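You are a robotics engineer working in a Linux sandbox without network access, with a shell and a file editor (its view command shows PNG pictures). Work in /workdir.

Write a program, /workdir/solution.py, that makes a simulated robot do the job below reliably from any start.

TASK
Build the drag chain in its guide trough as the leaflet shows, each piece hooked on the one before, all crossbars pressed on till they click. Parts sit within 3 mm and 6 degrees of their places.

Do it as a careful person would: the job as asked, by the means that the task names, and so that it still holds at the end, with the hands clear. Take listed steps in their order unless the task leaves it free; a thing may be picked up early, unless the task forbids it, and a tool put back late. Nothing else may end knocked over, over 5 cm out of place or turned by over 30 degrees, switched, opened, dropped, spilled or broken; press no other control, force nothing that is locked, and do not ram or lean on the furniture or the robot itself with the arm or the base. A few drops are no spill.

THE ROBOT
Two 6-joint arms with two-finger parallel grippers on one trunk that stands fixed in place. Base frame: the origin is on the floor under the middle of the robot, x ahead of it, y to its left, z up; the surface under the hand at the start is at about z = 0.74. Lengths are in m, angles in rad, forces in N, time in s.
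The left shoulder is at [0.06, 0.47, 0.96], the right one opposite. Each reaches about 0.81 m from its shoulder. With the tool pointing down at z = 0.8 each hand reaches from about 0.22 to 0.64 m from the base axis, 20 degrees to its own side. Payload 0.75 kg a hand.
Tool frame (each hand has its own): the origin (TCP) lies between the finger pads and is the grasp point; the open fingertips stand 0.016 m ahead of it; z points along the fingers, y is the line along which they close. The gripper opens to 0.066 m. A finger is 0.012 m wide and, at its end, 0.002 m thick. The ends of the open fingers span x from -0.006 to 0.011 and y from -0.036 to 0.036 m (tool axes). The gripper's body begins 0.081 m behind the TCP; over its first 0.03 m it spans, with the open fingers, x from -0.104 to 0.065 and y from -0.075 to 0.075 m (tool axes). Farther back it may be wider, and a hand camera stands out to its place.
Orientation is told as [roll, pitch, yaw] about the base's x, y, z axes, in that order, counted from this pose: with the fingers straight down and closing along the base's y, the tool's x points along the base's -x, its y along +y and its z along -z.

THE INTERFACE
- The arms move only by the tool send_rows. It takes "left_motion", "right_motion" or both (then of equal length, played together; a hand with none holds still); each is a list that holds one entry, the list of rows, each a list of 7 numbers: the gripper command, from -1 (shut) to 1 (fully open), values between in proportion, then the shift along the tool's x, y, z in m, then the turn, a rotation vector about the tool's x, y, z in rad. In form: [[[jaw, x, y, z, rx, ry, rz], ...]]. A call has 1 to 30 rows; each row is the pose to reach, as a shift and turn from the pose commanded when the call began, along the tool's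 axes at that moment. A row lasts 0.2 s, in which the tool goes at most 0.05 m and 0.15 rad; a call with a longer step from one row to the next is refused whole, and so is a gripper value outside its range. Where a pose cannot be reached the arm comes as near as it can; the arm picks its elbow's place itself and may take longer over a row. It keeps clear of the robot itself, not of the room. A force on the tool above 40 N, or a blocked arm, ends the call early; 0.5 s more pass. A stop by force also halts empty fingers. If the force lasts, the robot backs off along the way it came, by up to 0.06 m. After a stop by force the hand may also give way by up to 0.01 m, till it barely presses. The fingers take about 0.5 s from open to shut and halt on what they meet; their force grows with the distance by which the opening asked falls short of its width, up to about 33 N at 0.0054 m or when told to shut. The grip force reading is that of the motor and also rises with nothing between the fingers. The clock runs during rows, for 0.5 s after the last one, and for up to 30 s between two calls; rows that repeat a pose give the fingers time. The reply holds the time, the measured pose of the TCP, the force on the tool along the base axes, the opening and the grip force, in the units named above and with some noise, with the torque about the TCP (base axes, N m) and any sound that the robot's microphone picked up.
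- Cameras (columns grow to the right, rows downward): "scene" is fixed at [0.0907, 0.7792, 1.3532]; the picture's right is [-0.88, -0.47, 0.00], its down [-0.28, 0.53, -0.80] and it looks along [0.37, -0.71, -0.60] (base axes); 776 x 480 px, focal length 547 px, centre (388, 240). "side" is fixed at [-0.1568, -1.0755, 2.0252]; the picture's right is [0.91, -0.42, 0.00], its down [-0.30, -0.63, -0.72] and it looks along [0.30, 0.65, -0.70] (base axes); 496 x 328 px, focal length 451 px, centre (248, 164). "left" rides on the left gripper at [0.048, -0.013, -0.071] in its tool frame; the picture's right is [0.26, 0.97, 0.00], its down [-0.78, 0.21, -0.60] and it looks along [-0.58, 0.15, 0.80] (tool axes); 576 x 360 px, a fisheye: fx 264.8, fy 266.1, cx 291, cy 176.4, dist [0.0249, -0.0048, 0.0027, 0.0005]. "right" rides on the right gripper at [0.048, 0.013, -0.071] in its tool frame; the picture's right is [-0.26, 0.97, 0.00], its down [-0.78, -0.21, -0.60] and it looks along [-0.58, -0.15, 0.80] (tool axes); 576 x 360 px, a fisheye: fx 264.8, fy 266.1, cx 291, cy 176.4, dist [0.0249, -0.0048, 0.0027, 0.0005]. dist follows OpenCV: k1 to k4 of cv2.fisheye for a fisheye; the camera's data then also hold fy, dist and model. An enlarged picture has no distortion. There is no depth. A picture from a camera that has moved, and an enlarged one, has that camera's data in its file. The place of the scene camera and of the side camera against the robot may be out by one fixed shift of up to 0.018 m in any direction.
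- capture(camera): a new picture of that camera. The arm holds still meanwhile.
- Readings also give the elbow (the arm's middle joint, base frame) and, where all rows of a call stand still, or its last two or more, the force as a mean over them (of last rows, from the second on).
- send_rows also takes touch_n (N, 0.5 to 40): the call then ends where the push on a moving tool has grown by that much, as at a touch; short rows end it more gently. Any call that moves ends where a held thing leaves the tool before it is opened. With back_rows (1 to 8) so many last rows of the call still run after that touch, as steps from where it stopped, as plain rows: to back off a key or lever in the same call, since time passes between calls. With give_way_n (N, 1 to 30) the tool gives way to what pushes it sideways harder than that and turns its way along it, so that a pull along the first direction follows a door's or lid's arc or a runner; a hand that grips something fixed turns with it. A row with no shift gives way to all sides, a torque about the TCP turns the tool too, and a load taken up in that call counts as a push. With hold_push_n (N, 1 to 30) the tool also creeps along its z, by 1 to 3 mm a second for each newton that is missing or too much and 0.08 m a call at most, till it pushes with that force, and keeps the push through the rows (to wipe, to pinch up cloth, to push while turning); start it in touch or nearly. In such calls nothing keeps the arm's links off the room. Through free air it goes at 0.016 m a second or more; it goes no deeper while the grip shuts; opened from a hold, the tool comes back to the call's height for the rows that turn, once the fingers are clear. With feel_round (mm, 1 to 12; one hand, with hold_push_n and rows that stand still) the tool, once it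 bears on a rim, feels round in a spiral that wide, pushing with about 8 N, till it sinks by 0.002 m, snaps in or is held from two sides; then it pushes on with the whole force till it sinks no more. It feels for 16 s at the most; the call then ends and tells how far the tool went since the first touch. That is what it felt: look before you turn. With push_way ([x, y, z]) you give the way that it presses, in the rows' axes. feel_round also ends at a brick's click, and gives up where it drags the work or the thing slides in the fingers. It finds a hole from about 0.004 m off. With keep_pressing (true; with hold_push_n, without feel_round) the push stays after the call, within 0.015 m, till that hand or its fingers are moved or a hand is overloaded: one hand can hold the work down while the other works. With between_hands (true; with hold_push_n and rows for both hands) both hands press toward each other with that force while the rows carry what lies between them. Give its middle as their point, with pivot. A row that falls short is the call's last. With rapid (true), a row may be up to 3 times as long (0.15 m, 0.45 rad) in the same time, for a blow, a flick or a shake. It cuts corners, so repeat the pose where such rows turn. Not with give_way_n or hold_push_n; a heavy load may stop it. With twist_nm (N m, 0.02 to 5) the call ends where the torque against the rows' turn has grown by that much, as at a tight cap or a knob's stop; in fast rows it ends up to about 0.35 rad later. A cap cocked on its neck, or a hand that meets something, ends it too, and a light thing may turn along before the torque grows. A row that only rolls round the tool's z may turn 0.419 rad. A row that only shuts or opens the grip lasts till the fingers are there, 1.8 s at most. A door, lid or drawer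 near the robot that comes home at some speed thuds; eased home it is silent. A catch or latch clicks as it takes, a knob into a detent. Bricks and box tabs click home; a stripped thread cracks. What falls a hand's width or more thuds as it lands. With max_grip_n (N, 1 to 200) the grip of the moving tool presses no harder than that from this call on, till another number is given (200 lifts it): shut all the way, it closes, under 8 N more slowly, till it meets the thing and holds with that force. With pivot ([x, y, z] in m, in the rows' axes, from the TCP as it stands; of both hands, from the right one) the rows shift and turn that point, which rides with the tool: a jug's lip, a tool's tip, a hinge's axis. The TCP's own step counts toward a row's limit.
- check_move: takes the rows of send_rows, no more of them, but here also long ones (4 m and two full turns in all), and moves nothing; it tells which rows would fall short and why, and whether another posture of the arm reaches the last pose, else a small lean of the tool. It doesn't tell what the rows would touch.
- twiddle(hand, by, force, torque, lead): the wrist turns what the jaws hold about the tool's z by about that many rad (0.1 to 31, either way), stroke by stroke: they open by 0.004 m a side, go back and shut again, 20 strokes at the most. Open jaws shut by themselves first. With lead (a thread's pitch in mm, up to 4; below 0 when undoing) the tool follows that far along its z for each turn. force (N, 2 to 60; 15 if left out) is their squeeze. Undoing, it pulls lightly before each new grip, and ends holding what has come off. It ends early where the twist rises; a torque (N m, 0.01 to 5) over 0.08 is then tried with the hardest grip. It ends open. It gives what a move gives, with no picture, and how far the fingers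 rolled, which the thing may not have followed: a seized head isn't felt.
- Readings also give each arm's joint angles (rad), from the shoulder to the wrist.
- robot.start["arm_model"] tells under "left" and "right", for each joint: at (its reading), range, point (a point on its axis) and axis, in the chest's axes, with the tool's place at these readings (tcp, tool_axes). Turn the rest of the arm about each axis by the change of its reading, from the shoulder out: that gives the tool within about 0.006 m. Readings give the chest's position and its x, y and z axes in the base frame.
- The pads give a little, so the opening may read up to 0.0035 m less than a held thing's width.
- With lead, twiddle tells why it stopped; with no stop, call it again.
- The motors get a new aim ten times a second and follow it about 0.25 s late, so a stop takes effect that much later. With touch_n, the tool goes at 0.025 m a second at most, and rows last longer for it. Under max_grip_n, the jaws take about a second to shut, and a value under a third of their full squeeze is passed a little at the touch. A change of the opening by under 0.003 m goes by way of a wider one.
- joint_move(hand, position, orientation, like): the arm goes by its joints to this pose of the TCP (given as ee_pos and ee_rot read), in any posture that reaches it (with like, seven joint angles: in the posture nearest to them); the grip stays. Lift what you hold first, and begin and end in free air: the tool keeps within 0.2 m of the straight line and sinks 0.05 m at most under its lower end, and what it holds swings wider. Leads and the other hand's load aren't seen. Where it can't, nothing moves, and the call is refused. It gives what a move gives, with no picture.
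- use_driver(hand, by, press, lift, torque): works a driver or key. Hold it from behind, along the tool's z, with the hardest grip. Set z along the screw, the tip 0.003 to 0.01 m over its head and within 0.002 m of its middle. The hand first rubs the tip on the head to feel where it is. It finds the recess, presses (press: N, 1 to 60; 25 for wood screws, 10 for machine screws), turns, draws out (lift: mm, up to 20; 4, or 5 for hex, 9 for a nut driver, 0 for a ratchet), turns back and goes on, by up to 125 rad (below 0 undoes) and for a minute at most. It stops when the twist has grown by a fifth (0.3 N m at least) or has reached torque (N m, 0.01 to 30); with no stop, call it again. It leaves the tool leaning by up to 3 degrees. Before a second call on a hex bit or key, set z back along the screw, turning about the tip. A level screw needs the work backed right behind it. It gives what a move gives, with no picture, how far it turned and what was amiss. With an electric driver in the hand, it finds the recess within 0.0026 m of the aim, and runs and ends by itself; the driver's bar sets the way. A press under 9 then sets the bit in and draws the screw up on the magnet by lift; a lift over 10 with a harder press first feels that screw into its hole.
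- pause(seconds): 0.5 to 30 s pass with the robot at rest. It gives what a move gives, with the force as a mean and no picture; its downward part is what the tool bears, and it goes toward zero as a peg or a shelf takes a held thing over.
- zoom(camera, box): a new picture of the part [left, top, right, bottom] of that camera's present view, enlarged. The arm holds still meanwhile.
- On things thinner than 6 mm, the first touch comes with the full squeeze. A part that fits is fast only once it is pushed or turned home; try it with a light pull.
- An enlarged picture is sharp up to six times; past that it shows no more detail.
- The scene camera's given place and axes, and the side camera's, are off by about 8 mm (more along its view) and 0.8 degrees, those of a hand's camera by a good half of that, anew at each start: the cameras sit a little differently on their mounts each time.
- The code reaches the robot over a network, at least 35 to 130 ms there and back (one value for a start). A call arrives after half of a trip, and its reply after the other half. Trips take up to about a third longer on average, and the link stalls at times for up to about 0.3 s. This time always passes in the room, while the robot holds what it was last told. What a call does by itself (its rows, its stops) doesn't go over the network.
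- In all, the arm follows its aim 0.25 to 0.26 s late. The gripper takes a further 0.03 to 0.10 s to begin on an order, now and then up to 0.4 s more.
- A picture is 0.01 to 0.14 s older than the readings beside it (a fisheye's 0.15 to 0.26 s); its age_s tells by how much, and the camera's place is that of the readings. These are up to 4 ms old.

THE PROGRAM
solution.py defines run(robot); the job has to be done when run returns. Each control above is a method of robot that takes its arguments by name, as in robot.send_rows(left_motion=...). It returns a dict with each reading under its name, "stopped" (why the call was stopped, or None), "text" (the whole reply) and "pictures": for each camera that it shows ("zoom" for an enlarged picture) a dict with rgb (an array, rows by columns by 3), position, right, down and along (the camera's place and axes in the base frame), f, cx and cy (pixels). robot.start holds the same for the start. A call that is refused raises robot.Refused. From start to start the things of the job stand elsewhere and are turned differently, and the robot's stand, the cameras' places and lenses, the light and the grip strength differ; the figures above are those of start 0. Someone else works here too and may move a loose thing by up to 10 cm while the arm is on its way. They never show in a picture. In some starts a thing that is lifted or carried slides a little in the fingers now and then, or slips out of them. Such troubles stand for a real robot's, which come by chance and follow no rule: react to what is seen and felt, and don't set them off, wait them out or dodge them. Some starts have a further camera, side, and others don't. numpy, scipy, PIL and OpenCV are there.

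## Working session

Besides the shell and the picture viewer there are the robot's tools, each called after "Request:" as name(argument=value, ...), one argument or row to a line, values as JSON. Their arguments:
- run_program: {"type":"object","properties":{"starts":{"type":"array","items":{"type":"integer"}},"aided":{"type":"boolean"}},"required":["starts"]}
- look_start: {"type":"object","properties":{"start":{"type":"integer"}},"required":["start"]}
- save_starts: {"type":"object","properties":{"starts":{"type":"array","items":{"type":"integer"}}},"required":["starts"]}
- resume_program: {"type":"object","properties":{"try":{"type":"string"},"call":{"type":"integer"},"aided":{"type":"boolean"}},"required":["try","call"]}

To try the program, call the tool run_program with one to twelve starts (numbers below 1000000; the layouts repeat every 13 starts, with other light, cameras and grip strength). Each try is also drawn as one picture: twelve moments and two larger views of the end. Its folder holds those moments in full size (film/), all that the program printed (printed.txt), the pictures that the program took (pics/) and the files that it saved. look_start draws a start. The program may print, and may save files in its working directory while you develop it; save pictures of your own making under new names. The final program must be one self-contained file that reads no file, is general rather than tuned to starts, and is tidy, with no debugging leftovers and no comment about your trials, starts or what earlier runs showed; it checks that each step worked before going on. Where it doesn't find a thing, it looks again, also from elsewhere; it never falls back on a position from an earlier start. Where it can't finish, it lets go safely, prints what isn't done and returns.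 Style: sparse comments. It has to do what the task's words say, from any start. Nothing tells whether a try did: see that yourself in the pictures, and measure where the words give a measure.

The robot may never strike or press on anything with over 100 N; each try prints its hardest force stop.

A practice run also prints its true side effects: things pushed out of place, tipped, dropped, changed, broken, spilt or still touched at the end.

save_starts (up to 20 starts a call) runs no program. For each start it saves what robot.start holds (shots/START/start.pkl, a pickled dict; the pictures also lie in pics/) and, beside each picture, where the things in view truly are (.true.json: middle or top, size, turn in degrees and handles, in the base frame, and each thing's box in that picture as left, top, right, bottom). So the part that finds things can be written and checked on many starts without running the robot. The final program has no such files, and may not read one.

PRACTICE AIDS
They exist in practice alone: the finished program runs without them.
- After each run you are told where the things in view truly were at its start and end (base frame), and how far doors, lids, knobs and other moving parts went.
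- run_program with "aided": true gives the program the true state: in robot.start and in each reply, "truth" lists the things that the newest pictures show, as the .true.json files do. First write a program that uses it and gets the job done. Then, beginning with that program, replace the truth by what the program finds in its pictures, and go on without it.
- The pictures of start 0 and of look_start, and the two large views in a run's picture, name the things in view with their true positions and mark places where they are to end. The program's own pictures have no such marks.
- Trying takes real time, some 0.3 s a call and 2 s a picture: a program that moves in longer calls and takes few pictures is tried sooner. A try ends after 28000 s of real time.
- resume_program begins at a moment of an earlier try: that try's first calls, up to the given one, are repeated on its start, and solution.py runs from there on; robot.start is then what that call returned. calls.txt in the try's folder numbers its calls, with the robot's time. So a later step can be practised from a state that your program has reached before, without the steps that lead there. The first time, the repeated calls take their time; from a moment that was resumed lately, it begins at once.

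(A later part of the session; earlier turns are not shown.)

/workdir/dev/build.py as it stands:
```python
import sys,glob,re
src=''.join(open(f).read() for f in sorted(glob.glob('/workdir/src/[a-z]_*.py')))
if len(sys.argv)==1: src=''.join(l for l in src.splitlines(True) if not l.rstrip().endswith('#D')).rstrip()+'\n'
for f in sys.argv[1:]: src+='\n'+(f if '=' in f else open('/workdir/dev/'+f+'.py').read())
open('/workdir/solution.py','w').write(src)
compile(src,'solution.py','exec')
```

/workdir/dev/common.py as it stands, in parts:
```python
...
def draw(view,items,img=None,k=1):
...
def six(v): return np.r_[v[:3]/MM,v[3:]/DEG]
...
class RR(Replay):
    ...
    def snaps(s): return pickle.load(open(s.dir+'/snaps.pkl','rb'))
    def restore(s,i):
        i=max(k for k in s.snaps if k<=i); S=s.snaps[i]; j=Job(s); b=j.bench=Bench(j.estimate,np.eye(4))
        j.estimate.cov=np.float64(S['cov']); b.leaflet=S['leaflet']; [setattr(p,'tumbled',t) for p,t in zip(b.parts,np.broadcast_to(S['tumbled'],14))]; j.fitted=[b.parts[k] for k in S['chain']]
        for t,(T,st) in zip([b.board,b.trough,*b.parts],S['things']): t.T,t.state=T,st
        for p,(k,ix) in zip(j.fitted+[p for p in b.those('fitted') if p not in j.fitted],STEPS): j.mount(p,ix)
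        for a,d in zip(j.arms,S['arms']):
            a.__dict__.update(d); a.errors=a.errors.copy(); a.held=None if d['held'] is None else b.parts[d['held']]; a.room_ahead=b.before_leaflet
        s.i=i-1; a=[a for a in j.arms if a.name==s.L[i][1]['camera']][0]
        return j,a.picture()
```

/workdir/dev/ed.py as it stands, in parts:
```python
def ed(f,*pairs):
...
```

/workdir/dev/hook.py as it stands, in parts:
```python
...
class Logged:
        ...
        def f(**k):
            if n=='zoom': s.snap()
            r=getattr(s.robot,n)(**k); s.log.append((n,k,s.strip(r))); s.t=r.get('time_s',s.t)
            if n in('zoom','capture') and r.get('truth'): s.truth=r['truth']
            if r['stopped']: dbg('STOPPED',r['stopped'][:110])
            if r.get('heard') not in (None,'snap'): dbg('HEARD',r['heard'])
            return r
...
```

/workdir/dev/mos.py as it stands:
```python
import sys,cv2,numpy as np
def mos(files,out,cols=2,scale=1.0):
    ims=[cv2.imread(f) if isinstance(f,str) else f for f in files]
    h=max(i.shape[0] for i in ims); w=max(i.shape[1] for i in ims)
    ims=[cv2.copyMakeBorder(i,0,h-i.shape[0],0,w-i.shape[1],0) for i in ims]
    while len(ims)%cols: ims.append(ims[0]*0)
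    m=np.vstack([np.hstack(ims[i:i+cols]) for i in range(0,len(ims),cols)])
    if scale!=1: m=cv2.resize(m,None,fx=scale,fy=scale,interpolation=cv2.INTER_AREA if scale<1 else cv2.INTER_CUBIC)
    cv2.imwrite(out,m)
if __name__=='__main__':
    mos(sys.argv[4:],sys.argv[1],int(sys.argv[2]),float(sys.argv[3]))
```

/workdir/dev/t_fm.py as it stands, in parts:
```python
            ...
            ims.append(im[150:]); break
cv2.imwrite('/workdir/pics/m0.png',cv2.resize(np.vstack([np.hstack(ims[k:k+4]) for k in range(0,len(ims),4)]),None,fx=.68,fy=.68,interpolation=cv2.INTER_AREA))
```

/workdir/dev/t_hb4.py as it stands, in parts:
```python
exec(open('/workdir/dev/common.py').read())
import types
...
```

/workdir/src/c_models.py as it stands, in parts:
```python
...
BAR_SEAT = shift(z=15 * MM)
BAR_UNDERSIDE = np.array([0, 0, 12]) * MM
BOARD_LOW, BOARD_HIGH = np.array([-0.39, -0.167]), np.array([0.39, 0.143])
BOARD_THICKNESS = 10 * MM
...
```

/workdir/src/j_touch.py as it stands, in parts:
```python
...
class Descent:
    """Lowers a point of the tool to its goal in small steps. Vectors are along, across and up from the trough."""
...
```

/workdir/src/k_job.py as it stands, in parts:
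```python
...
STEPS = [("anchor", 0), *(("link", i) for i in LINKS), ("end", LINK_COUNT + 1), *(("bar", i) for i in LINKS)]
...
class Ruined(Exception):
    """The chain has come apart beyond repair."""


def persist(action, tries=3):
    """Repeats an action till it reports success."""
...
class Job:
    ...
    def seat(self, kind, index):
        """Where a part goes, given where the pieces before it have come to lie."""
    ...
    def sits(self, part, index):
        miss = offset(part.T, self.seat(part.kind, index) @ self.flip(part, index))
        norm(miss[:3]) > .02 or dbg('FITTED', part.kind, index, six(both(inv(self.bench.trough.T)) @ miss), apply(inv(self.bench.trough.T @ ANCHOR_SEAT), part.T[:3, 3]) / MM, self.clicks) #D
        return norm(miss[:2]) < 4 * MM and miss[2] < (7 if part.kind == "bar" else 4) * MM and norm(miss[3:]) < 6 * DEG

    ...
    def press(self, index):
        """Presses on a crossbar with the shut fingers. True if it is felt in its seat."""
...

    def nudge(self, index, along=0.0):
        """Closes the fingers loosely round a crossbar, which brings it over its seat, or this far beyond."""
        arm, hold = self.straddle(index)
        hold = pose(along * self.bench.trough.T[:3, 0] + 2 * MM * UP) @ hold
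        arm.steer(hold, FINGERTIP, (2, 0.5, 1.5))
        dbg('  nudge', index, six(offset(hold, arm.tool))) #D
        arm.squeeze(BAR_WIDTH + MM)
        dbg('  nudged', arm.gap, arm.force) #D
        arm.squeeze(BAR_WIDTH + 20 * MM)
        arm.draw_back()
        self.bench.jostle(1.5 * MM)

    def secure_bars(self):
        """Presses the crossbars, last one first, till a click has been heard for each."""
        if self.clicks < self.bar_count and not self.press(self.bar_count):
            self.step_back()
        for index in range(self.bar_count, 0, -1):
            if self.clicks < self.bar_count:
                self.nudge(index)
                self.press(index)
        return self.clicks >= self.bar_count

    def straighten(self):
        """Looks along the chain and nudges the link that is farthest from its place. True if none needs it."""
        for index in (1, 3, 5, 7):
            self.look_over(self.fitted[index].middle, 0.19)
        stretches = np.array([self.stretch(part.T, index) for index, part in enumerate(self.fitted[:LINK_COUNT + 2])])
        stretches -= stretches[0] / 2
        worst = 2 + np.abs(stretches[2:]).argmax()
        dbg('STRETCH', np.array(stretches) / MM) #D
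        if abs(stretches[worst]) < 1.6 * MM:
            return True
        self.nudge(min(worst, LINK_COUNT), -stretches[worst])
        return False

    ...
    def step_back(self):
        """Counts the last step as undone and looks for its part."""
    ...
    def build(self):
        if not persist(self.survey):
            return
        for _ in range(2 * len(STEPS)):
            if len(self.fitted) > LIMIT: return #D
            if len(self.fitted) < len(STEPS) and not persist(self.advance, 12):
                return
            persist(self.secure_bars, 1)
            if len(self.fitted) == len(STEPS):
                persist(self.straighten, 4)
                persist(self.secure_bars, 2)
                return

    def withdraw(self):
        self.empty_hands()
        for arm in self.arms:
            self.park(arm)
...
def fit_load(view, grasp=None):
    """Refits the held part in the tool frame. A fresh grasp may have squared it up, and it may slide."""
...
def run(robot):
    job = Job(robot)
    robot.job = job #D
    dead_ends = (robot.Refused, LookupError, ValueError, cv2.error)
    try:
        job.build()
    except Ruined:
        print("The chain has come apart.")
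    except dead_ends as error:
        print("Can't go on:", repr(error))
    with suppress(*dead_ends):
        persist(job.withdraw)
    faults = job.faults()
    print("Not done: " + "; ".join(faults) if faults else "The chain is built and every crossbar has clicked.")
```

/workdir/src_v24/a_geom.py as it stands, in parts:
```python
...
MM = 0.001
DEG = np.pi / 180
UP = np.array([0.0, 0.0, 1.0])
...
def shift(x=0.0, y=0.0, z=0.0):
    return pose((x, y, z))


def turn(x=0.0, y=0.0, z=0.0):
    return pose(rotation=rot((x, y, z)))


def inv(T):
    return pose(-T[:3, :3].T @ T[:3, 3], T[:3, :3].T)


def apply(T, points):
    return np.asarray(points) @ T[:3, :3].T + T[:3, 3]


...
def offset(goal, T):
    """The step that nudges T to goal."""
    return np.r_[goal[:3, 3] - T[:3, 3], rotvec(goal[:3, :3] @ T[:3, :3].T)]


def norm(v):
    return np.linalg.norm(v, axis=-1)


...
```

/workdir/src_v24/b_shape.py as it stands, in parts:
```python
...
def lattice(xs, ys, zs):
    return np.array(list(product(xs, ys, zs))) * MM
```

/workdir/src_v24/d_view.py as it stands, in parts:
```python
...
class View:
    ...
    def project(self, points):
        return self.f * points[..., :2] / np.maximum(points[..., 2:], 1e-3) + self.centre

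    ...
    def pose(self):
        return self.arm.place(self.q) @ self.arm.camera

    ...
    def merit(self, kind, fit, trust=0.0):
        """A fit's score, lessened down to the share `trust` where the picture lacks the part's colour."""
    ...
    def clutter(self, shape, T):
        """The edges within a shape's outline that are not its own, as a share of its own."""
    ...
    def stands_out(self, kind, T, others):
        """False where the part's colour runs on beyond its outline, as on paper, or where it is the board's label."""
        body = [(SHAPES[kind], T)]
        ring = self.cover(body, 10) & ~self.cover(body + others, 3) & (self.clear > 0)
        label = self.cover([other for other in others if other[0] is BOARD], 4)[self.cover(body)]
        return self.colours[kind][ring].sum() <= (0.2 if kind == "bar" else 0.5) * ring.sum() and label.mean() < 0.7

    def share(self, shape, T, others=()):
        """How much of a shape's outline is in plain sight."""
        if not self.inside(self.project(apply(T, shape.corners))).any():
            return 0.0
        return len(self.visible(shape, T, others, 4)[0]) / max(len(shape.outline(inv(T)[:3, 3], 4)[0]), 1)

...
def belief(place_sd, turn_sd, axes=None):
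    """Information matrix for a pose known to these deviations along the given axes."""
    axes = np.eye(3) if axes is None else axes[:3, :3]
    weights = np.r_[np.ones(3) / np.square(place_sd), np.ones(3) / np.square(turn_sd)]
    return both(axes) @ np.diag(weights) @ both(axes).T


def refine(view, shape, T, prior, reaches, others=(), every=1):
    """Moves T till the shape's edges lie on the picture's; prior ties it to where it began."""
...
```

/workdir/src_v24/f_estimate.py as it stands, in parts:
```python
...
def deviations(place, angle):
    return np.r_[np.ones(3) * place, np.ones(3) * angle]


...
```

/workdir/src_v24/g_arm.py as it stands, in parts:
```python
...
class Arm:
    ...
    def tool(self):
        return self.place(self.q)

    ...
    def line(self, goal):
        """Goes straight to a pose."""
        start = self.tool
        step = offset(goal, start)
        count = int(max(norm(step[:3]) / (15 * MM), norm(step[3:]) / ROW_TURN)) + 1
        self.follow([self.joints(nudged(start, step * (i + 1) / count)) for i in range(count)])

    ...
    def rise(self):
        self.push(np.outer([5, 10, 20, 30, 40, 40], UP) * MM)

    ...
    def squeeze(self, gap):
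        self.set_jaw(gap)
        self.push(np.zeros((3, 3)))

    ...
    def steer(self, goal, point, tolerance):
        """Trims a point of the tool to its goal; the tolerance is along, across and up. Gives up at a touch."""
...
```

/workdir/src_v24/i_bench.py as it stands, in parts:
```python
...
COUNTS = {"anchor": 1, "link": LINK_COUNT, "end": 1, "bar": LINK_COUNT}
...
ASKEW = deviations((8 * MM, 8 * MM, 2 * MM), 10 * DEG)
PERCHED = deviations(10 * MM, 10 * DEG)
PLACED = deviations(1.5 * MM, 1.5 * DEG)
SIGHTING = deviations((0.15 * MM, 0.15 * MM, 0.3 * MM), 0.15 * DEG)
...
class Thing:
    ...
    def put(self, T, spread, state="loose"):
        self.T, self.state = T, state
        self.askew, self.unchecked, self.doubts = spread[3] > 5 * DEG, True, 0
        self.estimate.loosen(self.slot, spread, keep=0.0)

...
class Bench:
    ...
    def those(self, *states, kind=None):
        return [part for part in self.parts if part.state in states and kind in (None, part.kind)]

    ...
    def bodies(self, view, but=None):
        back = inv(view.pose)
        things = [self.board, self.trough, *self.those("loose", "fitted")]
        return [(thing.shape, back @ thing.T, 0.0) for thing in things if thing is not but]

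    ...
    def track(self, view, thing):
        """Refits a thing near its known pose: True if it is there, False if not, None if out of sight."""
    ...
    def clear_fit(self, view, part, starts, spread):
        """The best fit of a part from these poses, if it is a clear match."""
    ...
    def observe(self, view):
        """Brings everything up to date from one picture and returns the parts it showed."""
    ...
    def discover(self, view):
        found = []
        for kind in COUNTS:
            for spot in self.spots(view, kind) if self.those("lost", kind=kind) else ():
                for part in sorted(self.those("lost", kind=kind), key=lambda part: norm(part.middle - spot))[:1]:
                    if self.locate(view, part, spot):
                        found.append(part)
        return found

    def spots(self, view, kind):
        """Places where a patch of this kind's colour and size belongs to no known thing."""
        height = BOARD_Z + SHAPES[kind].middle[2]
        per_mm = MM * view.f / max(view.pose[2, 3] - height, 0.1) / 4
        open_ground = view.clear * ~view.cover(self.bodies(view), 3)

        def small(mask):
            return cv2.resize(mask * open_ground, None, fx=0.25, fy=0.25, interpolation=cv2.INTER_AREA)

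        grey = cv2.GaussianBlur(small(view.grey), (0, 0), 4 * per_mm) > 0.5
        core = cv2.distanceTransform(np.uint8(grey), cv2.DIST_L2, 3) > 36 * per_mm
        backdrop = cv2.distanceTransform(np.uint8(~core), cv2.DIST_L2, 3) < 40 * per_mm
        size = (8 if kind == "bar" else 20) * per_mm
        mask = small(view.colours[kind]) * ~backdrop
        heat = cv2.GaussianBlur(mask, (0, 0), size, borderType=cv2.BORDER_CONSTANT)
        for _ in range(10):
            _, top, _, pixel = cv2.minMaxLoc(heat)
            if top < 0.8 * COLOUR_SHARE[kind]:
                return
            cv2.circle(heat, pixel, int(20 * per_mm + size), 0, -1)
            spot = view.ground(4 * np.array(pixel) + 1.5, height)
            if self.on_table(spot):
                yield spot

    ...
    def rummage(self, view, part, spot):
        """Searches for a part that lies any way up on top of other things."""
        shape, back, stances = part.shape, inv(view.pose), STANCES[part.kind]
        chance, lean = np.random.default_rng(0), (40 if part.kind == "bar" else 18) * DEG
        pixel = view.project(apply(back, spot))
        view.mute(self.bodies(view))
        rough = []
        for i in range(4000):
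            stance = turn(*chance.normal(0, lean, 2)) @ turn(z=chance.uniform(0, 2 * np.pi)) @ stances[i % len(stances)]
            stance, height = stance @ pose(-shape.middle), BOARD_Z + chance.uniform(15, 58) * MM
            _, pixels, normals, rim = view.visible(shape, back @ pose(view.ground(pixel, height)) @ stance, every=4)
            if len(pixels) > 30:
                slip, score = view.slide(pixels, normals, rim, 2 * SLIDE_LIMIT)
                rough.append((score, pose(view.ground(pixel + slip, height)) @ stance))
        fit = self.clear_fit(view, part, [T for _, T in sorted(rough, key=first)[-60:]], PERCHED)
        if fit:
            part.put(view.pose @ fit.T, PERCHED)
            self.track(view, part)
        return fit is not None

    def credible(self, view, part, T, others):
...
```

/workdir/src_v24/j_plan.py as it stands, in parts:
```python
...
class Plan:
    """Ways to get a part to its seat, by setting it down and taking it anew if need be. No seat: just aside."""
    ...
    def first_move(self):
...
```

```bash
cd /workdir; cat > dev/t_top.py <<'E'
exec(open('/workdir/dev/common.py').read())
ims=[]
for run,idx,calls in (('37_3096',1,(454,456,496,498)),('37_3062',1,(327,377,443)),('37_3062',2,(522,524,552,585,700))):
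    R=RR(run)
    for c in calls:
        j,v=R.restore(c); b=j.bench; seat=j.seat('bar',idx)
        part=min(b.those('lost','fitted','loose',kind='bar'),key=lambda p:norm(p.T[:3,3]-seat[:3,3])); part.state='held'
        b.observe(v); part.state='lost'; seat=j.seat('bar',idx)
        back,others=inv(v.pose),b.bodies(v,part); t=time.time()
        core=np.array([0,0,16.5])*MM
        prior=belief(2*MM,np.array([2,10,2])*DEG,back@seat)
        fits=[refine(v,part.shape,back@seat@pose(core+np.array([x,0,z])*MM)@turn(y=r*DEG)@pose(-core),prior,(10,6,3),others,every=2) for x in (-9,-3,3,9) for z in (5,) for r in range(-100,101,20)]
        fits.sort(key=lambda f:-f.score); f=fits[0]
        print(run,c,[ (round(g.score,2),round(part.merit(v,g),2),int(six(offset(inv(seat)@v.pose@g.T@pose(core),pose(core)))[4])) for g in fits[:3]].__repr__().replace('np.float64',''),'vm',round(v.merit('bar',f),2),'clut',round(v.clutter(part.shape,f.T),2),'share',round(v.share(part.shape,f.T,others),2),'out',v.stands_out('bar',f.T,others),six(offset(inv(seat)@v.pose@f.T@pose(core),pose(core))).round(1),round(time.time()-t,1))
        im=draw(v,[(part.shape,f.T,others)],k=1); x,y=np.int32(v.project(apply(f.T,core))); x=np.clip(x,130,im.shape[1]-130); y=np.clip(y,130,im.shape[0]-130); ims.append(cv2.resize(im[y-130:y+130,x-130:x+130],None,fx=1.4,fy=1.4))
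cv2.imwrite('/workdir/pics/m0.png',np.vstack([np.hstack(ims[k:k+4]) for k in range(0,12,4)]))
E
OMP_NUM_THREADS=1 python3 dev/t_top.py
```

```text
37_3096 454 [((0.68), (0.63), -89), ((0.68), (0.63), -89), ((0.61), (0.56), -77)] vm 0.63 clut 0.02 share 0.98 out True [ -1.5  -0.2   3.9  -0.8 -89.3   0.9] 0.3
37_3096 456 [((0.68), (0.63), -83), ((0.68), (0.63), -82), ((0.67), (0.62), -89)] vm 0.63 clut 0.0 share 0.98 out True [ -1.9   0.1   4.2   0.4 -83.5  -0.6] 0.3
37_3096 496 [((0.72), (0.67), -94), ((0.72), (0.67), -95), ((0.7), (0.65), -90)] vm 0.67 clut 0.0 share 1.0 out True [ -1.2  -0.    5.    0.1 -95.   -0.4] 0.3
37_3096 498 [((0.75), (0.7), -87), ((0.74), (0.69), -86), ((0.72), (0.67), -90)] vm 0.7 clut 0.0 share 1.0 out True [ -1.8   0.2   3.6   0.4 -87.1  -0.7] 0.3
37_3062 327 [((0.75), (0.64), -40), ((0.73), (0.65), -34), ((0.67), (0.49), -42)] vm 0.7 clut 0.23 share 0.99 out True [  0.7  -0.    4.1  -0.6 -40.6  -0. ] 0.3
37_3062 377 [((0.76), (0.71), -32), ((0.75), (0.7), -39), ((0.74), (0.66), -30)] vm 0.71 clut 0.13 share 1.0 out True [  0.1   0.6   4.8  -1.  -32.2   0.4] 0.3
37_3062 443 [((0.71), (0.66), -30), ((0.71), (0.66), -31), ((0.67), (0.62), -39)] vm 0.66 clut 0.02 share 1.0 out True [  0.4   0.5   5.4  -0.4 -31.    0.1] 0.3
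37_3062 522 [((0.74), (0.69), 41), ((0.74), (0.68), 47), ((0.7), (0.26), 0)] vm 0.69 clut 0.09 share 1.0 out True [-1.7  0.3  4.8  0.3 41.9  0.1] 0.3
37_3062 524 [((0.74), (0.56), 47), ((0.72), (0.65), 40), ((0.69), (0.08), -8)] vm 0.69 clut 0.29 share 1.0 out True [-1.3  0.   5.  -0.  47.4 -0.1] 0.3
37_3062 552 [((0.8), (0.75), 90), ((0.75), (0.7), 90), ((0.74), (0.69), 91)] vm 0.75 clut 0.0 share 1.0 out True [-1.9  0.2  3.4  0.5 90.3  0.2] 0.3
37_3062 585 [(0.0, 0.0, -100), (0.0, 0.0, -80), (0.0, 0.0, -59)] vm 0.0 clut 0.0 share 0.0 out False [  -9.    0.    5.    0. -100.   -0.] 0.0
37_3062 700 [((0.49), (-0.61), -22), ((0.46), (0.12), 113), ((0.45), (-0.01), 89)] vm 0.44 clut 1.22 share 0.66 out False [ -4.3   1.5   7.1   1.3 -22.3  -0.4] 0.3/workdir/src/d_view.py:115: RuntimeWarning: Mean of empty slice.
  return self.colours[kind][ring].sum() <= (0.2 if kind == "bar" else 0.5) * ring.sum() and label.mean() < 0.7
numpy/_core/_methods.py:144: RuntimeWarning: invalid value encountered in scalar divide
  ret = ret.dtype.type(ret / rcount)
```

View /workdir/pics/m0.png

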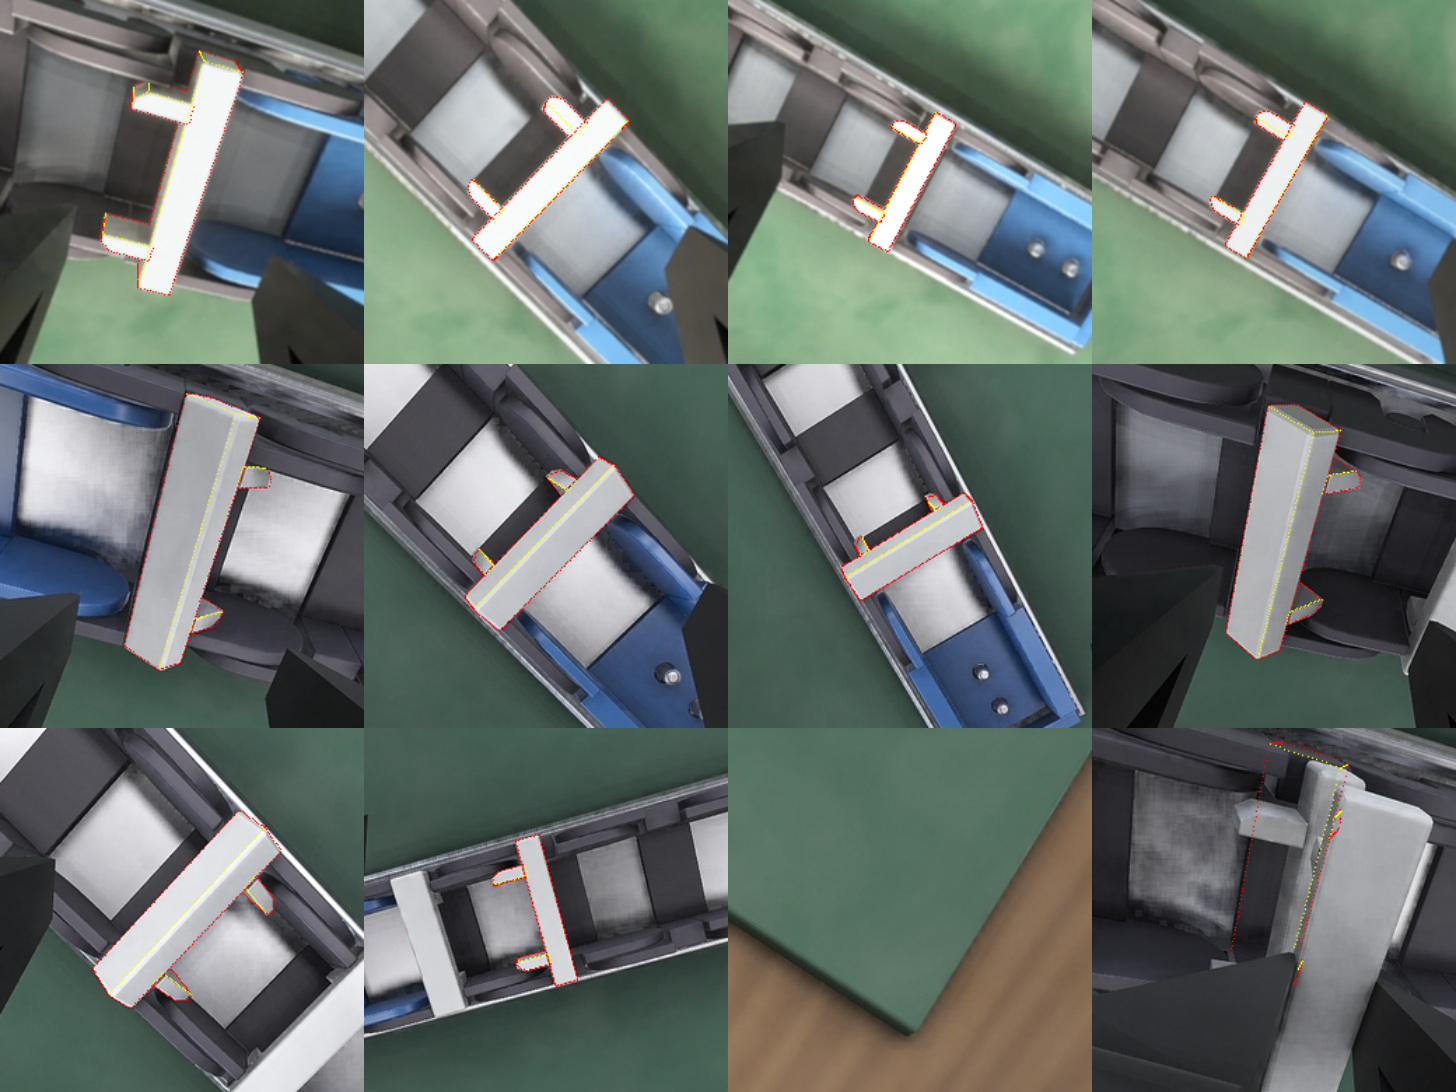

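```bash
cd /workdir; python3 - <<'E'
exec(open('/workdir/dev/ed.py').read())
ed('i_bench.py','''        found = []
        for kind in COUNTS:
''','''        found = [bar for bar, link in product(self.those("lost", kind="bar"), self.those("fitted", kind="link"))
                 if bar.state == "lost" and norm(bar.middle - link.middle) < 0.1 and self.in_notch(view, bar, link)]
        for kind in COUNTS:
''','''    def spots(self, view, kind):
''','''    def in_notch(self, view, bar, link):
        """Searches for a crossbar that lies across a link, rolled any way about its length."""
        seat = link.T @ BAR_SEAT
        starts = [seat @ pose(BAR_CORE + place) @ turn(y=roll * DEG) @ pose(-BAR_CORE)
                  for place in lattice((-5, 0, 5), (0,), (4,)) for roll in range(-100, 101, 20)]
        in_sight = view.share(bar.shape, inv(view.pose) @ seat) > 0.9
        return in_sight and self.adopt(view, bar, starts, TOPPLED)

    def adopt(self, view, part, starts, spread):
        """Takes a clear match from any of these poses for the lost part."""
        fit = self.clear_fit(view, part, starts, spread)
        if fit:
            part.put(view.pose @ fit.T, spread)
            self.track(view, part)
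        return fit is not None

    def spots(self, view, kind):
''','''        fit = self.clear_fit(view, part, [T for _, T in sorted(rough, key=first)[-60:]], PERCHED)
        if fit:
            part.put(view.pose @ fit.T, PERCHED)
            self.track(view, part)
        return fit is not None
''','''        return self.adopt(view, part, [T for _, T in sorted(rough, key=first)[-60:]], PERCHED)
''','''PLACED = ''','''TOPPLED = deviations(2 * MM, 8 * DEG)
PLACED = ''')
ed('c_models.py','''BAR_UNDERSIDE = np.array([0, 0, 12]) * MM
''','''BAR_UNDERSIDE, BAR_CORE = np.array([(0, 0, 12), (0, 0, 16.5)]) * MM
''')
ed('k_job.py','''        """Presses the crossbars, last one first, till a click has been heard for each."""
        if self.clicks < self.bar_count and not self.press(self.bar_count):
            self.step_back()
        for index in range(self.bar_count, 0, -1):
            if self.clicks < self.bar_count:
                self.nudge(index)
                self.press(index)
        return self.clicks >= self.bar_count
''','''        """Presses the crossbars, last one first, till a click has been heard for each; else takes back the last."""
        last = self.bar_count
        if self.clicks < last and self.press(last) and self.clicks < last:
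            self.nudge(last)
            for index in range(last, 0, -1):
                if self.clicks < last:
                    self.press(index)
        if self.clicks < last:
            self.step_back()
        return self.clicks >= self.bar_count
''','''            persist(self.secure_bars, 1)
            if len(self.fitted) == len(STEPS):
                persist(self.straighten, 4)
                persist(self.secure_bars, 2)
                return
''','''            persist(self.secure_bars, 2)
            if len(self.fitted) == len(STEPS):
                persist(self.straighten, 4)
                if self.clicks >= self.bar_count:
                    return
''','''print("The chain has come apart.")''','''print("The chain can't be put right.")''','''"""The chain has come apart beyond repair."""''','''"""The chain is beyond repair."""')
E
cat > dev/t_top2.py <<'E'
exec(open('/workdir/dev/common.py').read())
log=[]
def dbg(*a): log.append(a)
for run,idx,calls in (('37_3096',1,(454,456,496,498)),('37_3062',1,(327,377,443)),('37_3062',2,(522,524,552)),('36_3089',4,(535,537,540))):
    R=RR(run)
    for c in calls:
        j,v=R.restore(c); b=j.bench; seat=j.seat('bar',idx)
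        part=min(b.those('lost','fitted','loose',kind='bar'),key=lambda p:norm(p.T[:3,3]-seat[:3,3])); part.state='lost'; t=time.time()
        r=part in b.observe(v); seat=j.seat('bar',idx)
        mv=r and Plan(b,j.arms,[part],seat).first_move()
        print(run,c,r,six(offset(inv(seat)@part.T@pose(BAR_CORE),pose(BAR_CORE))).round(1),j.sits(part,idx),mv and (mv.arm.name,round(mv.cost,1),mv.grasp.name),round(time.time()-t,1))
n=0
for run in ('37_3062','35_3075','35_3089','35_604211','35_3065','26_197'):
    R=RR(run)
    for c in sorted(R.snaps)[::2]:
        if not 3<len(R.snaps[c]['chain'])<13 or run=='37_3062' and c>320: continue
        j,v=R.restore(c); b=j.bench
        if v.arm.held is not None: fit_load(v)
        b.observe(v)
        part=(b.those('loose',kind='bar') or [None])[-1]
        if part is None: continue
        for link in b.those('fitted',kind='link'):
            part.state='lost'; n+=v.share(part.shape,inv(v.pose)@link.T@BAR_SEAT)>.9
            if b.in_notch(v,part,link): print('FALSE',run,c,[l for l in log if l[0]=='refit'][-1][3:5])
print(n)
E
time OMP_NUM_THREADS=1 python3 dev/t_top2.py 2>&1 | sed 's/np.float64//; s/  */ /g'
```

```text
Traceback (most recent call last):
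 File "/workdir/dev/t_top2.py", line 11, in <module>
 print(run,c,r,six(offset(inv(seat)@part.T@pose(BAR_CORE),pose(BAR_CORE))).round(1),j.sits(part,idx),mv and (mv.arm.name,round(mv.cost,1),mv.grasp.name),round(time.time()-t,1))
 ^^^^^^^^
NameError: name 'BAR_CORE' is not defined  File "<stdin>", line 64
    ''','''print("The chain has come apart.")''','''print("The chain can't be put right.")''','''"""The chain has come apart beyond repair."""''','''"""The chain is beyond repair."""')
                                                                                                                                                  ^
SyntaxError: unterminated triple-quoted string literal (detected at line 64)

real	0m0.681s
user	0m0.616s
sys	0m0.064s
```

```bash
cd /workdir; python3 - <<'E'
exec(open('/workdir/dev/ed.py').read())
ed('i_bench.py','''        found = []
        for kind in COUNTS:
''','''        found = [bar for bar, link in product(self.those("lost", kind="bar"), self.those("fitted", kind="link"))
                 if bar.state == "lost" and norm(bar.middle - link.middle) < 0.1 and self.in_notch(view, bar, link)]
        for kind in COUNTS:
''','''    def spots(self, view, kind):
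''','''    def in_notch(self, view, bar, link):
        """Searches for a crossbar that lies across a link, rolled any way about its length."""
        seat = link.T @ BAR_SEAT
        starts = [seat @ pose(BAR_CORE + place) @ turn(y=roll * DEG) @ pose(-BAR_CORE)
                  for place in lattice((-5, 0, 5), (0,), (4,)) for roll in range(-100, 101, 20)]
        in_sight = view.share(bar.shape, inv(view.pose) @ seat) > 0.9
        return in_sight and self.adopt(view, bar, starts, TOPPLED)

    def adopt(self, view, part, starts, spread):
        """Takes a clear match from any of these poses for the lost part."""
        fit = self.clear_fit(view, part, starts, spread)
        if fit:
            part.put(view.pose @ fit.T, spread)
            self.track(view, part)
        return fit is not None

    def spots(self, view, kind):
''','''        fit = self.clear_fit(view, part, [T for _, T in sorted(rough, key=first)[-60:]], PERCHED)
        if fit:
            part.put(view.pose @ fit.T, PERCHED)
            self.track(view, part)
        return fit is not None
''','''        return self.adopt(view, part, [T for _, T in sorted(rough, key=first)[-60:]], PERCHED)
''','PLACED = dev','''TOPPLED = deviations(2 * MM, 8 * DEG)
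PLACED = dev''')
ed('c_models.py','''BAR_UNDERSIDE = np.array([0, 0, 12]) * MM
''','''BAR_UNDERSIDE, BAR_CORE = np.array([(0, 0, 12), (0, 0, 16.5)]) * MM
''')
ed('k_job.py','''        """Presses the crossbars, last one first, till a click has been heard for each."""
        if self.clicks < self.bar_count and not self.press(self.bar_count):
            self.step_back()
        for index in range(self.bar_count, 0, -1):
            if self.clicks < self.bar_count:
                self.nudge(index)
                self.press(index)
        return self.clicks >= self.bar_count
''','''        """Presses the crossbars, last one first, till a click has been heard for each; else takes back the last."""
        last = self.bar_count
        if self.clicks < last and self.press(last) and self.clicks < last:
            self.nudge(last)
            for index in range(last, 0, -1):
                if self.clicks < last:
                    self.press(index)
        if self.clicks < last:
            self.step_back()
        return self.clicks >= self.bar_count
''','''            persist(self.secure_bars, 1)
            if len(self.fitted) == len(STEPS):
                persist(self.straighten, 4)
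                persist(self.secure_bars, 2)
                return
''','''            persist(self.secure_bars, 2)
            if len(self.fitted) == len(STEPS):
                persist(self.straighten, 4)
                if self.clicks >= self.bar_count:
                    return
''',"The chain has come apart beyond repair.","The chain is beyond repair.","The chain has come apart.","The chain can't be put right.")
E
time OMP_NUM_THREADS=1 timeout 500 python3 dev/t_top2.py 2>&1 | sed 's/np.float64//; s/  */ /g'
```

```text
37_3096 454 True [ -1.5 -0.2 3.9 -0.8 -89.3 1. ] False ('left', (8.4), '[-1. 0. 15.] w56 f[0. 0. 0.] p45 y0 r0') 1.5
37_3096 456 True [ -1.9 0.1 4.2 0.4 -83.5 -0.6] False ('left', (7.9), '[-1. 0. 15.] w56 f[0. 0. 0.] p40 y0 r0') 1.0
37_3096 496 True [ -1.2 0.1 4.1 -0.2 -95. -0.3] False ('left', (9.0), '[-2. 0. 15.] w56 f[ 0. 0. 180.] p-50 y0 r0') 1.0
37_3096 498 True [ -1.8 0.2 3.8 0.6 -87.2 -0.9] False ('left', (8.2), '[-1. 0. 15.] w56 f[0. 0. 0.] p45 y0 r0') 1.0
37_3062 327 True [ 0.7 0. 4.1 -0.9 -40.5 0. ] False ('left', (2.6), '[ 0 0 13] w13 f[ 0. 0. 90.] p-10 y0 r0') 0.6
37_3062 377 True [ 0.1 0.6 4.9 -1.1 -32.6 0.4] False ('left', (1.2), '[ 0 0 13] w13 f[ 0. 0. 90.] p0 y0 r0') 0.6
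37_3062 443 True [ 0.3 0.3 7.7 0.9 -31.5 -0.2] False ('left', (1.1), '[ 0 0 13] w13 f[ 0. 0. 90.] p0 y0 r0') 0.6
37_3062 522 True [-1.7 0.3 4.6 0.5 41.9 0.2] False ('left', (5.8), '[ 1. 0. 15.] w56 f[ 0. 0. 180.] p40 y0 r0') 1.0
37_3062 524 True [-1.6 0.1 5.1 -0.1 40.1 -0.2] False ('left', (5.8), '[ 1. 0. 15.] w56 f[ 0. 0. 180.] p40 y0 r0') 1.7
37_3062 552 True [-1.8 0.2 5.1 1.2 88. 0.9] False ('left', (13.3), '[ 2. 0. 16.] w56 f[0. 0. 0.] p-90 y0 r0') 1.9
36_3089 535 True [-1. -0.5 5.3 -0.7 44.1 -0. ] False ('right', (3.3), '[ 0 0 13] w13 f[ 0. 0. 90.] p0 y0 r0') 1.0
36_3089 537 True [-0.5 0.1 6.8 0.1 40.1 -0.1] False ('right', (2.2), '[ 0 0 13] w13 f[ 0. 0. 90.] p0 y0 r0') 1.1
36_3089 540 True [-0.9 -0.4 4.8 -0.3 44.5 -0. ] False ('right', (3.6), '[ 0 0 13] w13 f[ 0. 0. 90.] p0 y0 r0') 0.6
185
real	2m22.410s
user	2m21.777s
sys	0m0.483s
```

```bash
cd /workdir; python3 - <<'E'
exec(open('/workdir/dev/ed.py').read())
ed('k_job.py','''        if self.clicks < last and self.press(last) and self.clicks < last:
            self.nudge(last)
            for index in range(last, 0, -1):
                if self.clicks < last:
                    self.press(index)
''','''        for index in range(last, 0, -1):
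            if self.clicks >= last or not self.press(index):
                break
''','def nudge(self, index, along=0.0):','def nudge(self, index, along):',
'Closes the fingers loosely round a crossbar, which brings it over its seat, or this far beyond.','Shifts a link along the trough by closing the fingers loosely round its crossbar.')
s=open('/workdir/src/k_job.py').read()
a=s.index('    def nudge('); b=s.index('    def secure_bars('); c=s.index('    def straighten(')
open('/workdir/src/k_job.py','w').write(s[:a]+s[b:c]+s[a:b]+s[c:])
E
cat > dev/x_early.py <<'E'
_ib=Descent.insert_bar; _done=set(); _c0=[None]
def insert_bar(self, leaning, upright, way, slack):
    k=ROBOT.job.bar_count+1; arm=self.arm
    if k not in _done and k in (2,4,6):
        r=np.random.default_rng(int(ROBOT.start['left_ee_pos'][0]*1e4)+k)
        _done.add(k); along,h=r.uniform(-5,5),{2:12,4:25,6:45}[k]; dbg('INJECT',k,along,h); _c0[0]=len(ROBOT.log)
        g=pose(self.axes[0]*along*MM+UP*h*MM)@leaning
        arm.line(shift(z=12*MM)@g); arm.steer(g,apply(arm.grip,BAR_UNDERSIDE),(1,.6,1.5))
        part,arm.held=arm.held,None; arm.squeeze(20*MM); part.put(arm.tool@arm.grip,ASKEW,'lost'); part.tumbled=True; arm.rise(); raise Mishap
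    return _ib(self,leaning,upright,way,slack)
Descent.insert_bar=insert_bar
_vo=Job.view_of; _ns=[0]
def view_of(self,*a):
    _ns[0]+=len(_done)>0
    if _ns[0]>14: raise Ruined
    return _vo(self,*a)
Job.view_of=view_of
_adv=Job.advance
def advance(self):
    if _c0[0] and len(ROBOT.log)>_c0[0]+230: raise Ruined
    return _adv(self)
Job.advance=advance
E
python3 dev/build.py x_early hook; cp -r src src_v25
```

```text
(no output)
```

Request:
run_program(
  starts=[3096,3062,3039,3048],
)

```text
start 3096: the program ran to its end; ended at 1150 s after 787 calls; force stops 0; side effects: none; picture: runs/038_start3096/film.png
truly, at the start (base frame, m): blue anchor bracket middle [0.632, 0.199, 0.765], turned 84.0 degrees; orange end bracket middle [0.601, -0.042, 0.767], turned -149.0 degrees; loose chain link middle [0.371, 0.479, 0.767], turned 113.0 degrees; loose chain link middle [0.477, 0.45, 0.767], turned -178.0 degrees; loose chain link middle [0.681, 0.377, 0.757], turned 144.0 degrees; loose chain link middle [0.649, -0.205, 0.762], turned -35.0 degrees; loose chain link middle [0.474, -0.2, 0.767], turned -156.0 degrees; loose chain link middle [0.578, -0.327, 0.763], turned 78.0 degrees; white crossbar middle [0.367, -0.11, 0.76], turned 146.0 degrees; white crossbar middle [0.307, 0.073, 0.75], turned 176.0 degrees; white crossbar middle [0.336, 0.302, 0.76], turned 40.0 degrees; white crossbar middle [0.365, 0.173, 0.76], turned -162.0 degrees; white crossbar middle [0.42, -0.076, 0.76], turned 163.0 degrees; white crossbar middle [0.351, -0.172, 0.76], turned 80.0 degrees; guide trough middle [0.482, 0.085, 0.76], turned -90.0 degrees; chain kit board middle [0.47, 0.085, 0.745], turned -90.0 degrees
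truly, at the end (base frame, m): blue anchor bracket middle [0.482, 0.258, 0.773], turned -90.0 degrees; orange end bracket middle [0.482, -0.095, 0.773], turned -90.0 degrees; loose chain link middle [0.482, 0.155, 0.773], turned -90.0 degrees; loose chain link middle [0.482, 0.206, 0.773], turned -90.0 degrees; loose chain link middle [0.482, 0.005, 0.773], turned -90.0 degrees; loose chain link middle [0.482, -0.045, 0.773], turned -90.0 degrees; loose chain link middle [0.482, 0.055, 0.773], turned -90.0 degrees; loose chain link middle [0.482, 0.105, 0.773], turned -90.0 degrees; white crossbar middle [0.482, 0.005, 0.782], turned -90.0 degrees; white crossbar middle [0.482, 0.156, 0.782], turned -91.0 degrees; white crossbar middle [0.482, 0.105, 0.782], turned -90.0 degrees; white crossbar middle [0.482, 0.206, 0.782], turned -90.0 degrees; white crossbar middle [0.482, -0.045, 0.782], turned 91.0 degrees; white crossbar middle [0.482, 0.055, 0.782], turned 90.0 degrees; short black tube middle [0.589, -0.53, 0.802], turned -90.0 degrees; green wiping cloth middle [0.458, 0.668, 0.759], its own corners [[0.433, 0.737, 0.741], [0.37, 0.657, 0.759], [0.408, 0.63, 0.759], [0.521, 0.75, 0.741]], 28% lying open
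The chain is built and every crossbar has clicked.

start 3062: the program ran to its end; ended at 1268 s after 837 calls; force stops 0; side effects: none; picture: runs/038_start3062/film.png
truly, at the start (base frame, m): blue anchor bracket middle [0.591, 0.231, 0.767], turned -113.0 degrees; orange end bracket middle [0.595, -0.016, 0.767], turned -133.0 degrees; loose chain link middle [0.377, 0.432, 0.766], turned 119.0 degrees; loose chain link middle [0.464, 0.393, 0.767], turned -90.0 degrees; loose chain link middle [0.546, 0.43, 0.766], turned 75.0 degrees; loose chain link middle [0.334, -0.255, 0.767], turned 44.0 degrees; loose chain link middle [0.451, -0.363, 0.765], turned -103.0 degrees; loose chain link middle [0.599, -0.369, 0.764], turned -6.0 degrees; white crossbar middle [0.346, -0.034, 0.76], turned -100.0 degrees; white crossbar middle [0.32, 0.103, 0.755], turned -80.0 degrees; white crossbar middle [0.367, 0.233, 0.76], turned -15.0 degrees; white crossbar middle [0.419, -0.153, 0.76], turned -18.0 degrees; white crossbar middle [0.599, -0.161, 0.76], turned -136.0 degrees; white crossbar middle [0.321, 0.215, 0.76], turned -3.0 degrees; chain kit board middle [0.47, 0.035, 0.745], turned -90.0 degrees; guide trough middle [0.482, 0.035, 0.76], turned -90.0 degrees
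truly, at the end (base frame, m): blue anchor bracket middle [0.482, 0.209, 0.773], turned -90.0 degrees; orange end bracket middle [0.48, -0.142, 0.773], turned -90.0 degrees; loose chain link middle [0.482, 0.157, 0.773], turned -90.0 degrees; loose chain link middle [0.481, 0.057, 0.773], turned -90.0 degrees; loose chain link middle [0.481, 0.107, 0.773], turned -90.0 degrees; loose chain link middle [0.481, 0.008, 0.773], turned -90.0 degrees; loose chain link middle [0.48, -0.042, 0.773], turned -90.0 degrees; loose chain link middle [0.48, -0.092, 0.773], turned -90.0 degrees; white crossbar middle [0.481, 0.008, 0.782], turned -90.0 degrees; white crossbar middle [0.481, 0.057, 0.782], turned 90.0 degrees; white crossbar middle [0.482, 0.157, 0.782], turned 90.0 degrees; white crossbar middle [0.48, -0.042, 0.782], turned -90.0 degrees; white crossbar middle [0.48, -0.092, 0.782], turned 90.0 degrees; white crossbar middle [0.481, 0.107, 0.782], turned -90.0 degrees; green wiping cloth middle [0.458, 0.618, 0.759], its own corners [[0.432, 0.687, 0.741], [0.37, 0.607, 0.759], [0.408, 0.58, 0.759], [0.52, 0.701, 0.741]], 28% lying open; short black tube middle [0.589, -0.58, 0.802], turned -90.0 degrees
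The chain can't be put right.
The chain is built and every crossbar has clicked.

start 3039: the program ran to its end; ended at 1519 s after 942 calls; force stops 0; side effects: none; picture: runs/038_start3039/film.png
truly, at the start (base frame, m): blue anchor bracket middle [0.591, 0.21, 0.767], turned -173.0 degrees; orange end bracket middle [0.633, 0.0, 0.765], turned 85.0 degrees; loose chain link middle [0.582, 0.313, 0.767], turned -11.0 degrees; loose chain link middle [0.386, 0.234, 0.767], turned 8.0 degrees; loose chain link middle [0.543, 0.436, 0.765], turned -60.0 degrees; loose chain link middle [0.381, -0.233, 0.767], turned 64.0 degrees; loose chain link middle [0.583, -0.163, 0.767], turned -81.0 degrees; loose chain link middle [0.48, -0.366, 0.764], turned 90.0 degrees; white crossbar middle [0.627, 0.136, 0.755], turned -68.0 degrees; white crossbar middle [0.318, 0.341, 0.76], turned -162.0 degrees; white crossbar middle [0.396, -0.091, 0.76], turned 129.0 degrees; white crossbar middle [0.381, -0.026, 0.76], turned -87.0 degrees; white crossbar middle [0.315, -0.374, 0.747], turned 74.0 degrees; white crossbar middle [0.315, -0.231, 0.757], turned -163.0 degrees; guide trough middle [0.482, 0.035, 0.76], turned -90.0 degrees; chain kit board middle [0.47, 0.035, 0.745], turned -90.0 degrees
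truly, at the end (base frame, m): blue anchor bracket middle [0.482, 0.208, 0.773], turned -89.0 degrees; orange end bracket middle [0.484, -0.144, 0.773], turned -90.0 degrees; loose chain link middle [0.482, 0.056, 0.773], turned -89.0 degrees; loose chain link middle [0.482, 0.156, 0.773], turned -89.0 degrees; loose chain link middle [0.482, 0.106, 0.773], turned -89.0 degrees; loose chain link middle [0.483, -0.044, 0.773], turned -90.0 degrees; loose chain link middle [0.484, -0.094, 0.773], turned -90.0 degrees; loose chain link middle [0.483, 0.006, 0.773], turned -90.0 degrees; white crossbar middle [0.483, -0.044, 0.782], turned 90.0 degrees; white crossbar middle [0.482, 0.106, 0.782], turned -89.0 degrees; white crossbar middle [0.482, 0.056, 0.782], turned -89.0 degrees; white crossbar middle [0.482, 0.156, 0.782], turned -90.0 degrees; white crossbar middle [0.483, 0.006, 0.782], turned 91.0 degrees; white crossbar middle [0.484, -0.094, 0.782], turned 90.0 degrees; green wiping cloth middle [0.458, 0.618, 0.759], its own corners [[0.433, 0.687, 0.741], [0.37, 0.607, 0.759], [0.408, 0.58, 0.759], [0.521, 0.7, 0.741]], 28% lying open; short black tube middle [0.589, -0.58, 0.802], turned -90.0 degrees
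The chain is built and every crossbar has clicked.

start 3048: the program ran to its end; ended at 1182 s after 780 calls; force stops 0; side effects: none; picture: runs/038_start3048/film.png
truly, at the start (base frame, m): blue anchor bracket middle [0.532, -0.023, 0.767], turned -87.0 degrees; orange end bracket middle [0.559, -0.118, 0.767], turned -175.0 degrees; loose chain link middle [0.301, 0.152, 0.767], turned 159.0 degrees; loose chain link middle [0.425, 0.2, 0.767], turned -95.0 degrees; loose chain link middle [0.557, 0.233, 0.767], turned -26.0 degrees; loose chain link middle [0.301, -0.458, 0.767], turned -7.0 degrees; loose chain link middle [0.282, -0.29, 0.767], turned -82.0 degrees; loose chain link middle [0.587, -0.438, 0.764], turned -8.0 degrees; white crossbar middle [0.42, 0.28, 0.755], turned -124.0 degrees; white crossbar middle [0.501, 0.065, 0.76], turned -12.0 degrees; white crossbar middle [0.316, -0.002, 0.76], turned -25.0 degrees; white crossbar middle [0.509, -0.364, 0.76], turned -11.0 degrees; white crossbar middle [0.376, -0.235, 0.76], turned -176.0 degrees; white crossbar middle [0.37, -0.468, 0.76], turned 11.0 degrees; guide trough middle [0.432, -0.115, 0.76], turned -90.0 degrees; chain kit board middle [0.42, -0.115, 0.745], turned -90.0 degrees
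truly, at the end (base frame, m): blue anchor bracket middle [0.432, 0.06, 0.773], turned -90.0 degrees; orange end bracket middle [0.431, -0.292, 0.773], turned -90.0 degrees; loose chain link middle [0.431, -0.191, 0.773], turned -90.0 degrees; loose chain link middle [0.432, 0.009, 0.773], turned -90.0 degrees; loose chain link middle [0.431, -0.241, 0.773], turned -90.0 degrees; loose chain link middle [0.432, -0.041, 0.773], turned -90.0 degrees; loose chain link middle [0.432, -0.141, 0.773], turned -90.0 degrees; loose chain link middle [0.432, -0.091, 0.773], turned -90.0 degrees; white crossbar middle [0.432, 0.009, 0.782], turned 90.0 degrees; white crossbar middle [0.431, -0.241, 0.782], turned 90.0 degrees; white crossbar middle [0.432, -0.091, 0.782], turned 90.0 degrees; white crossbar middle [0.432, -0.041, 0.782], turned -90.0 degrees; white crossbar middle [0.431, -0.191, 0.782], turned -90.0 degrees; white crossbar middle [0.432, -0.141, 0.782], turned -90.0 degrees; green wiping cloth middle [0.408, 0.468, 0.759], its own corners [[0.382, 0.537, 0.741], [0.32, 0.457, 0.759], [0.358, 0.43, 0.759], [0.47, 0.551, 0.741]], 28% lying open; yellow wiping cloth middle [0.642, 0.465, 0.756], its own corners [[0.552, 0.446, 0.752], [0.586, 0.372, 0.741], [0.685, 0.382, 0.742], [0.669, 0.564, 0.741]], 36% lying open
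The chain is built and every crossbar has clicked.
```

```bash
cd /workdir; python3 dev/odd.py 38 | sed 's/[0-9]*:refit //g' | cut -c1-420; grep -cE 'SEARCH|RUMMAGE' runs/038_start3062/notes.txt; grep -E 'STRETCH|nudge|STEP' runs/038_start3062/notes.txt; python3 dev/build.py; cp solution.py dev/final_v25.py; awk 'length>120' solution.py; grep -nE 'dbg|LIMIT\b|#D' solution.py | grep -v SLIDE_LIMIT; python3 -m pyflakes solution.py 2>&1 | head; wc -l solution.py; diff dev/final_v23.py solution.py | grep '^>' | wc -l
```

```text
3039 moves33 0.89 0.92 0.72 229:doubt-link1 229:doubt-link1 229:doubt-link1 243:doubt-link1 243:LOST-bar 263:SEARCH 285:LOST-bar 285:SEARCH 433:SEARCH 544bar:FAILED 594:SEARCH 615:load0.31 618:load0.2 624:LOST-bar 639:slid(8,9,32°) 645:LOST-bar 804:at4.0 816:doubt-bar1 829:doubt-bar1 838:SEARCH 865:doubt-bar1 S2.2 S1.4 cpu417
3048 moves24 0.92 0.93 0.6 225:slid(13,15,25°) 299:slid(6,11,15°) 384:stirs4x1 452:SEARCH 454:PRESS 529:SEARCH 685:SEARCH 690:doubt-bar1 S-1.9 S-1.0 cpu406
3062 moves23 0.93 0.93 0.67 190:doubt-link1 192:doubt-link2 262:slid(4,-2,10°) 288:slid(4,-2,12°) 298:stirs5x2 311:doubt-link1 313:doubt-link2 455:SEARCH 577:SEARCH 724:SEARCH S2.1 S4.0 cpu359
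3096 moves25 0.86 0.88 0.65 67:DROP SEARCH*7 82:trough SEARCH*9 107:RUMMAGE 54anchor:FAILED 226:LOST-bar 373:LOST-link 360link:FAILED 525:SEARCH 636:SEARCH 638:SEARCH 707:doubt-bar1 740:SEARCH 742:doubt-link1 S1.6 cpu359
3
[795] STRETCH [0.3 0.3 0.8 0.5 0.9 1.3 1.8 2.1]
[802]   nudge 6 [-0.0 -0.3 -0.9 -0.0 0.2 -0.1]
[803]   nudged 0.0139 [-2.1 -1.9 0.5]
[816] STRETCH [0.9 1.4 2.0 2.5 2.9 3.4 3.8 4.0]
[824]   nudge 6 [-0.8 0.2 -0.6 0.6 -0.5 0.0]
[825]   nudged 0.0139 [-0.9 -1.3 1.0]
python3.13: No module named pyflakes
2119 solution.py
90
```

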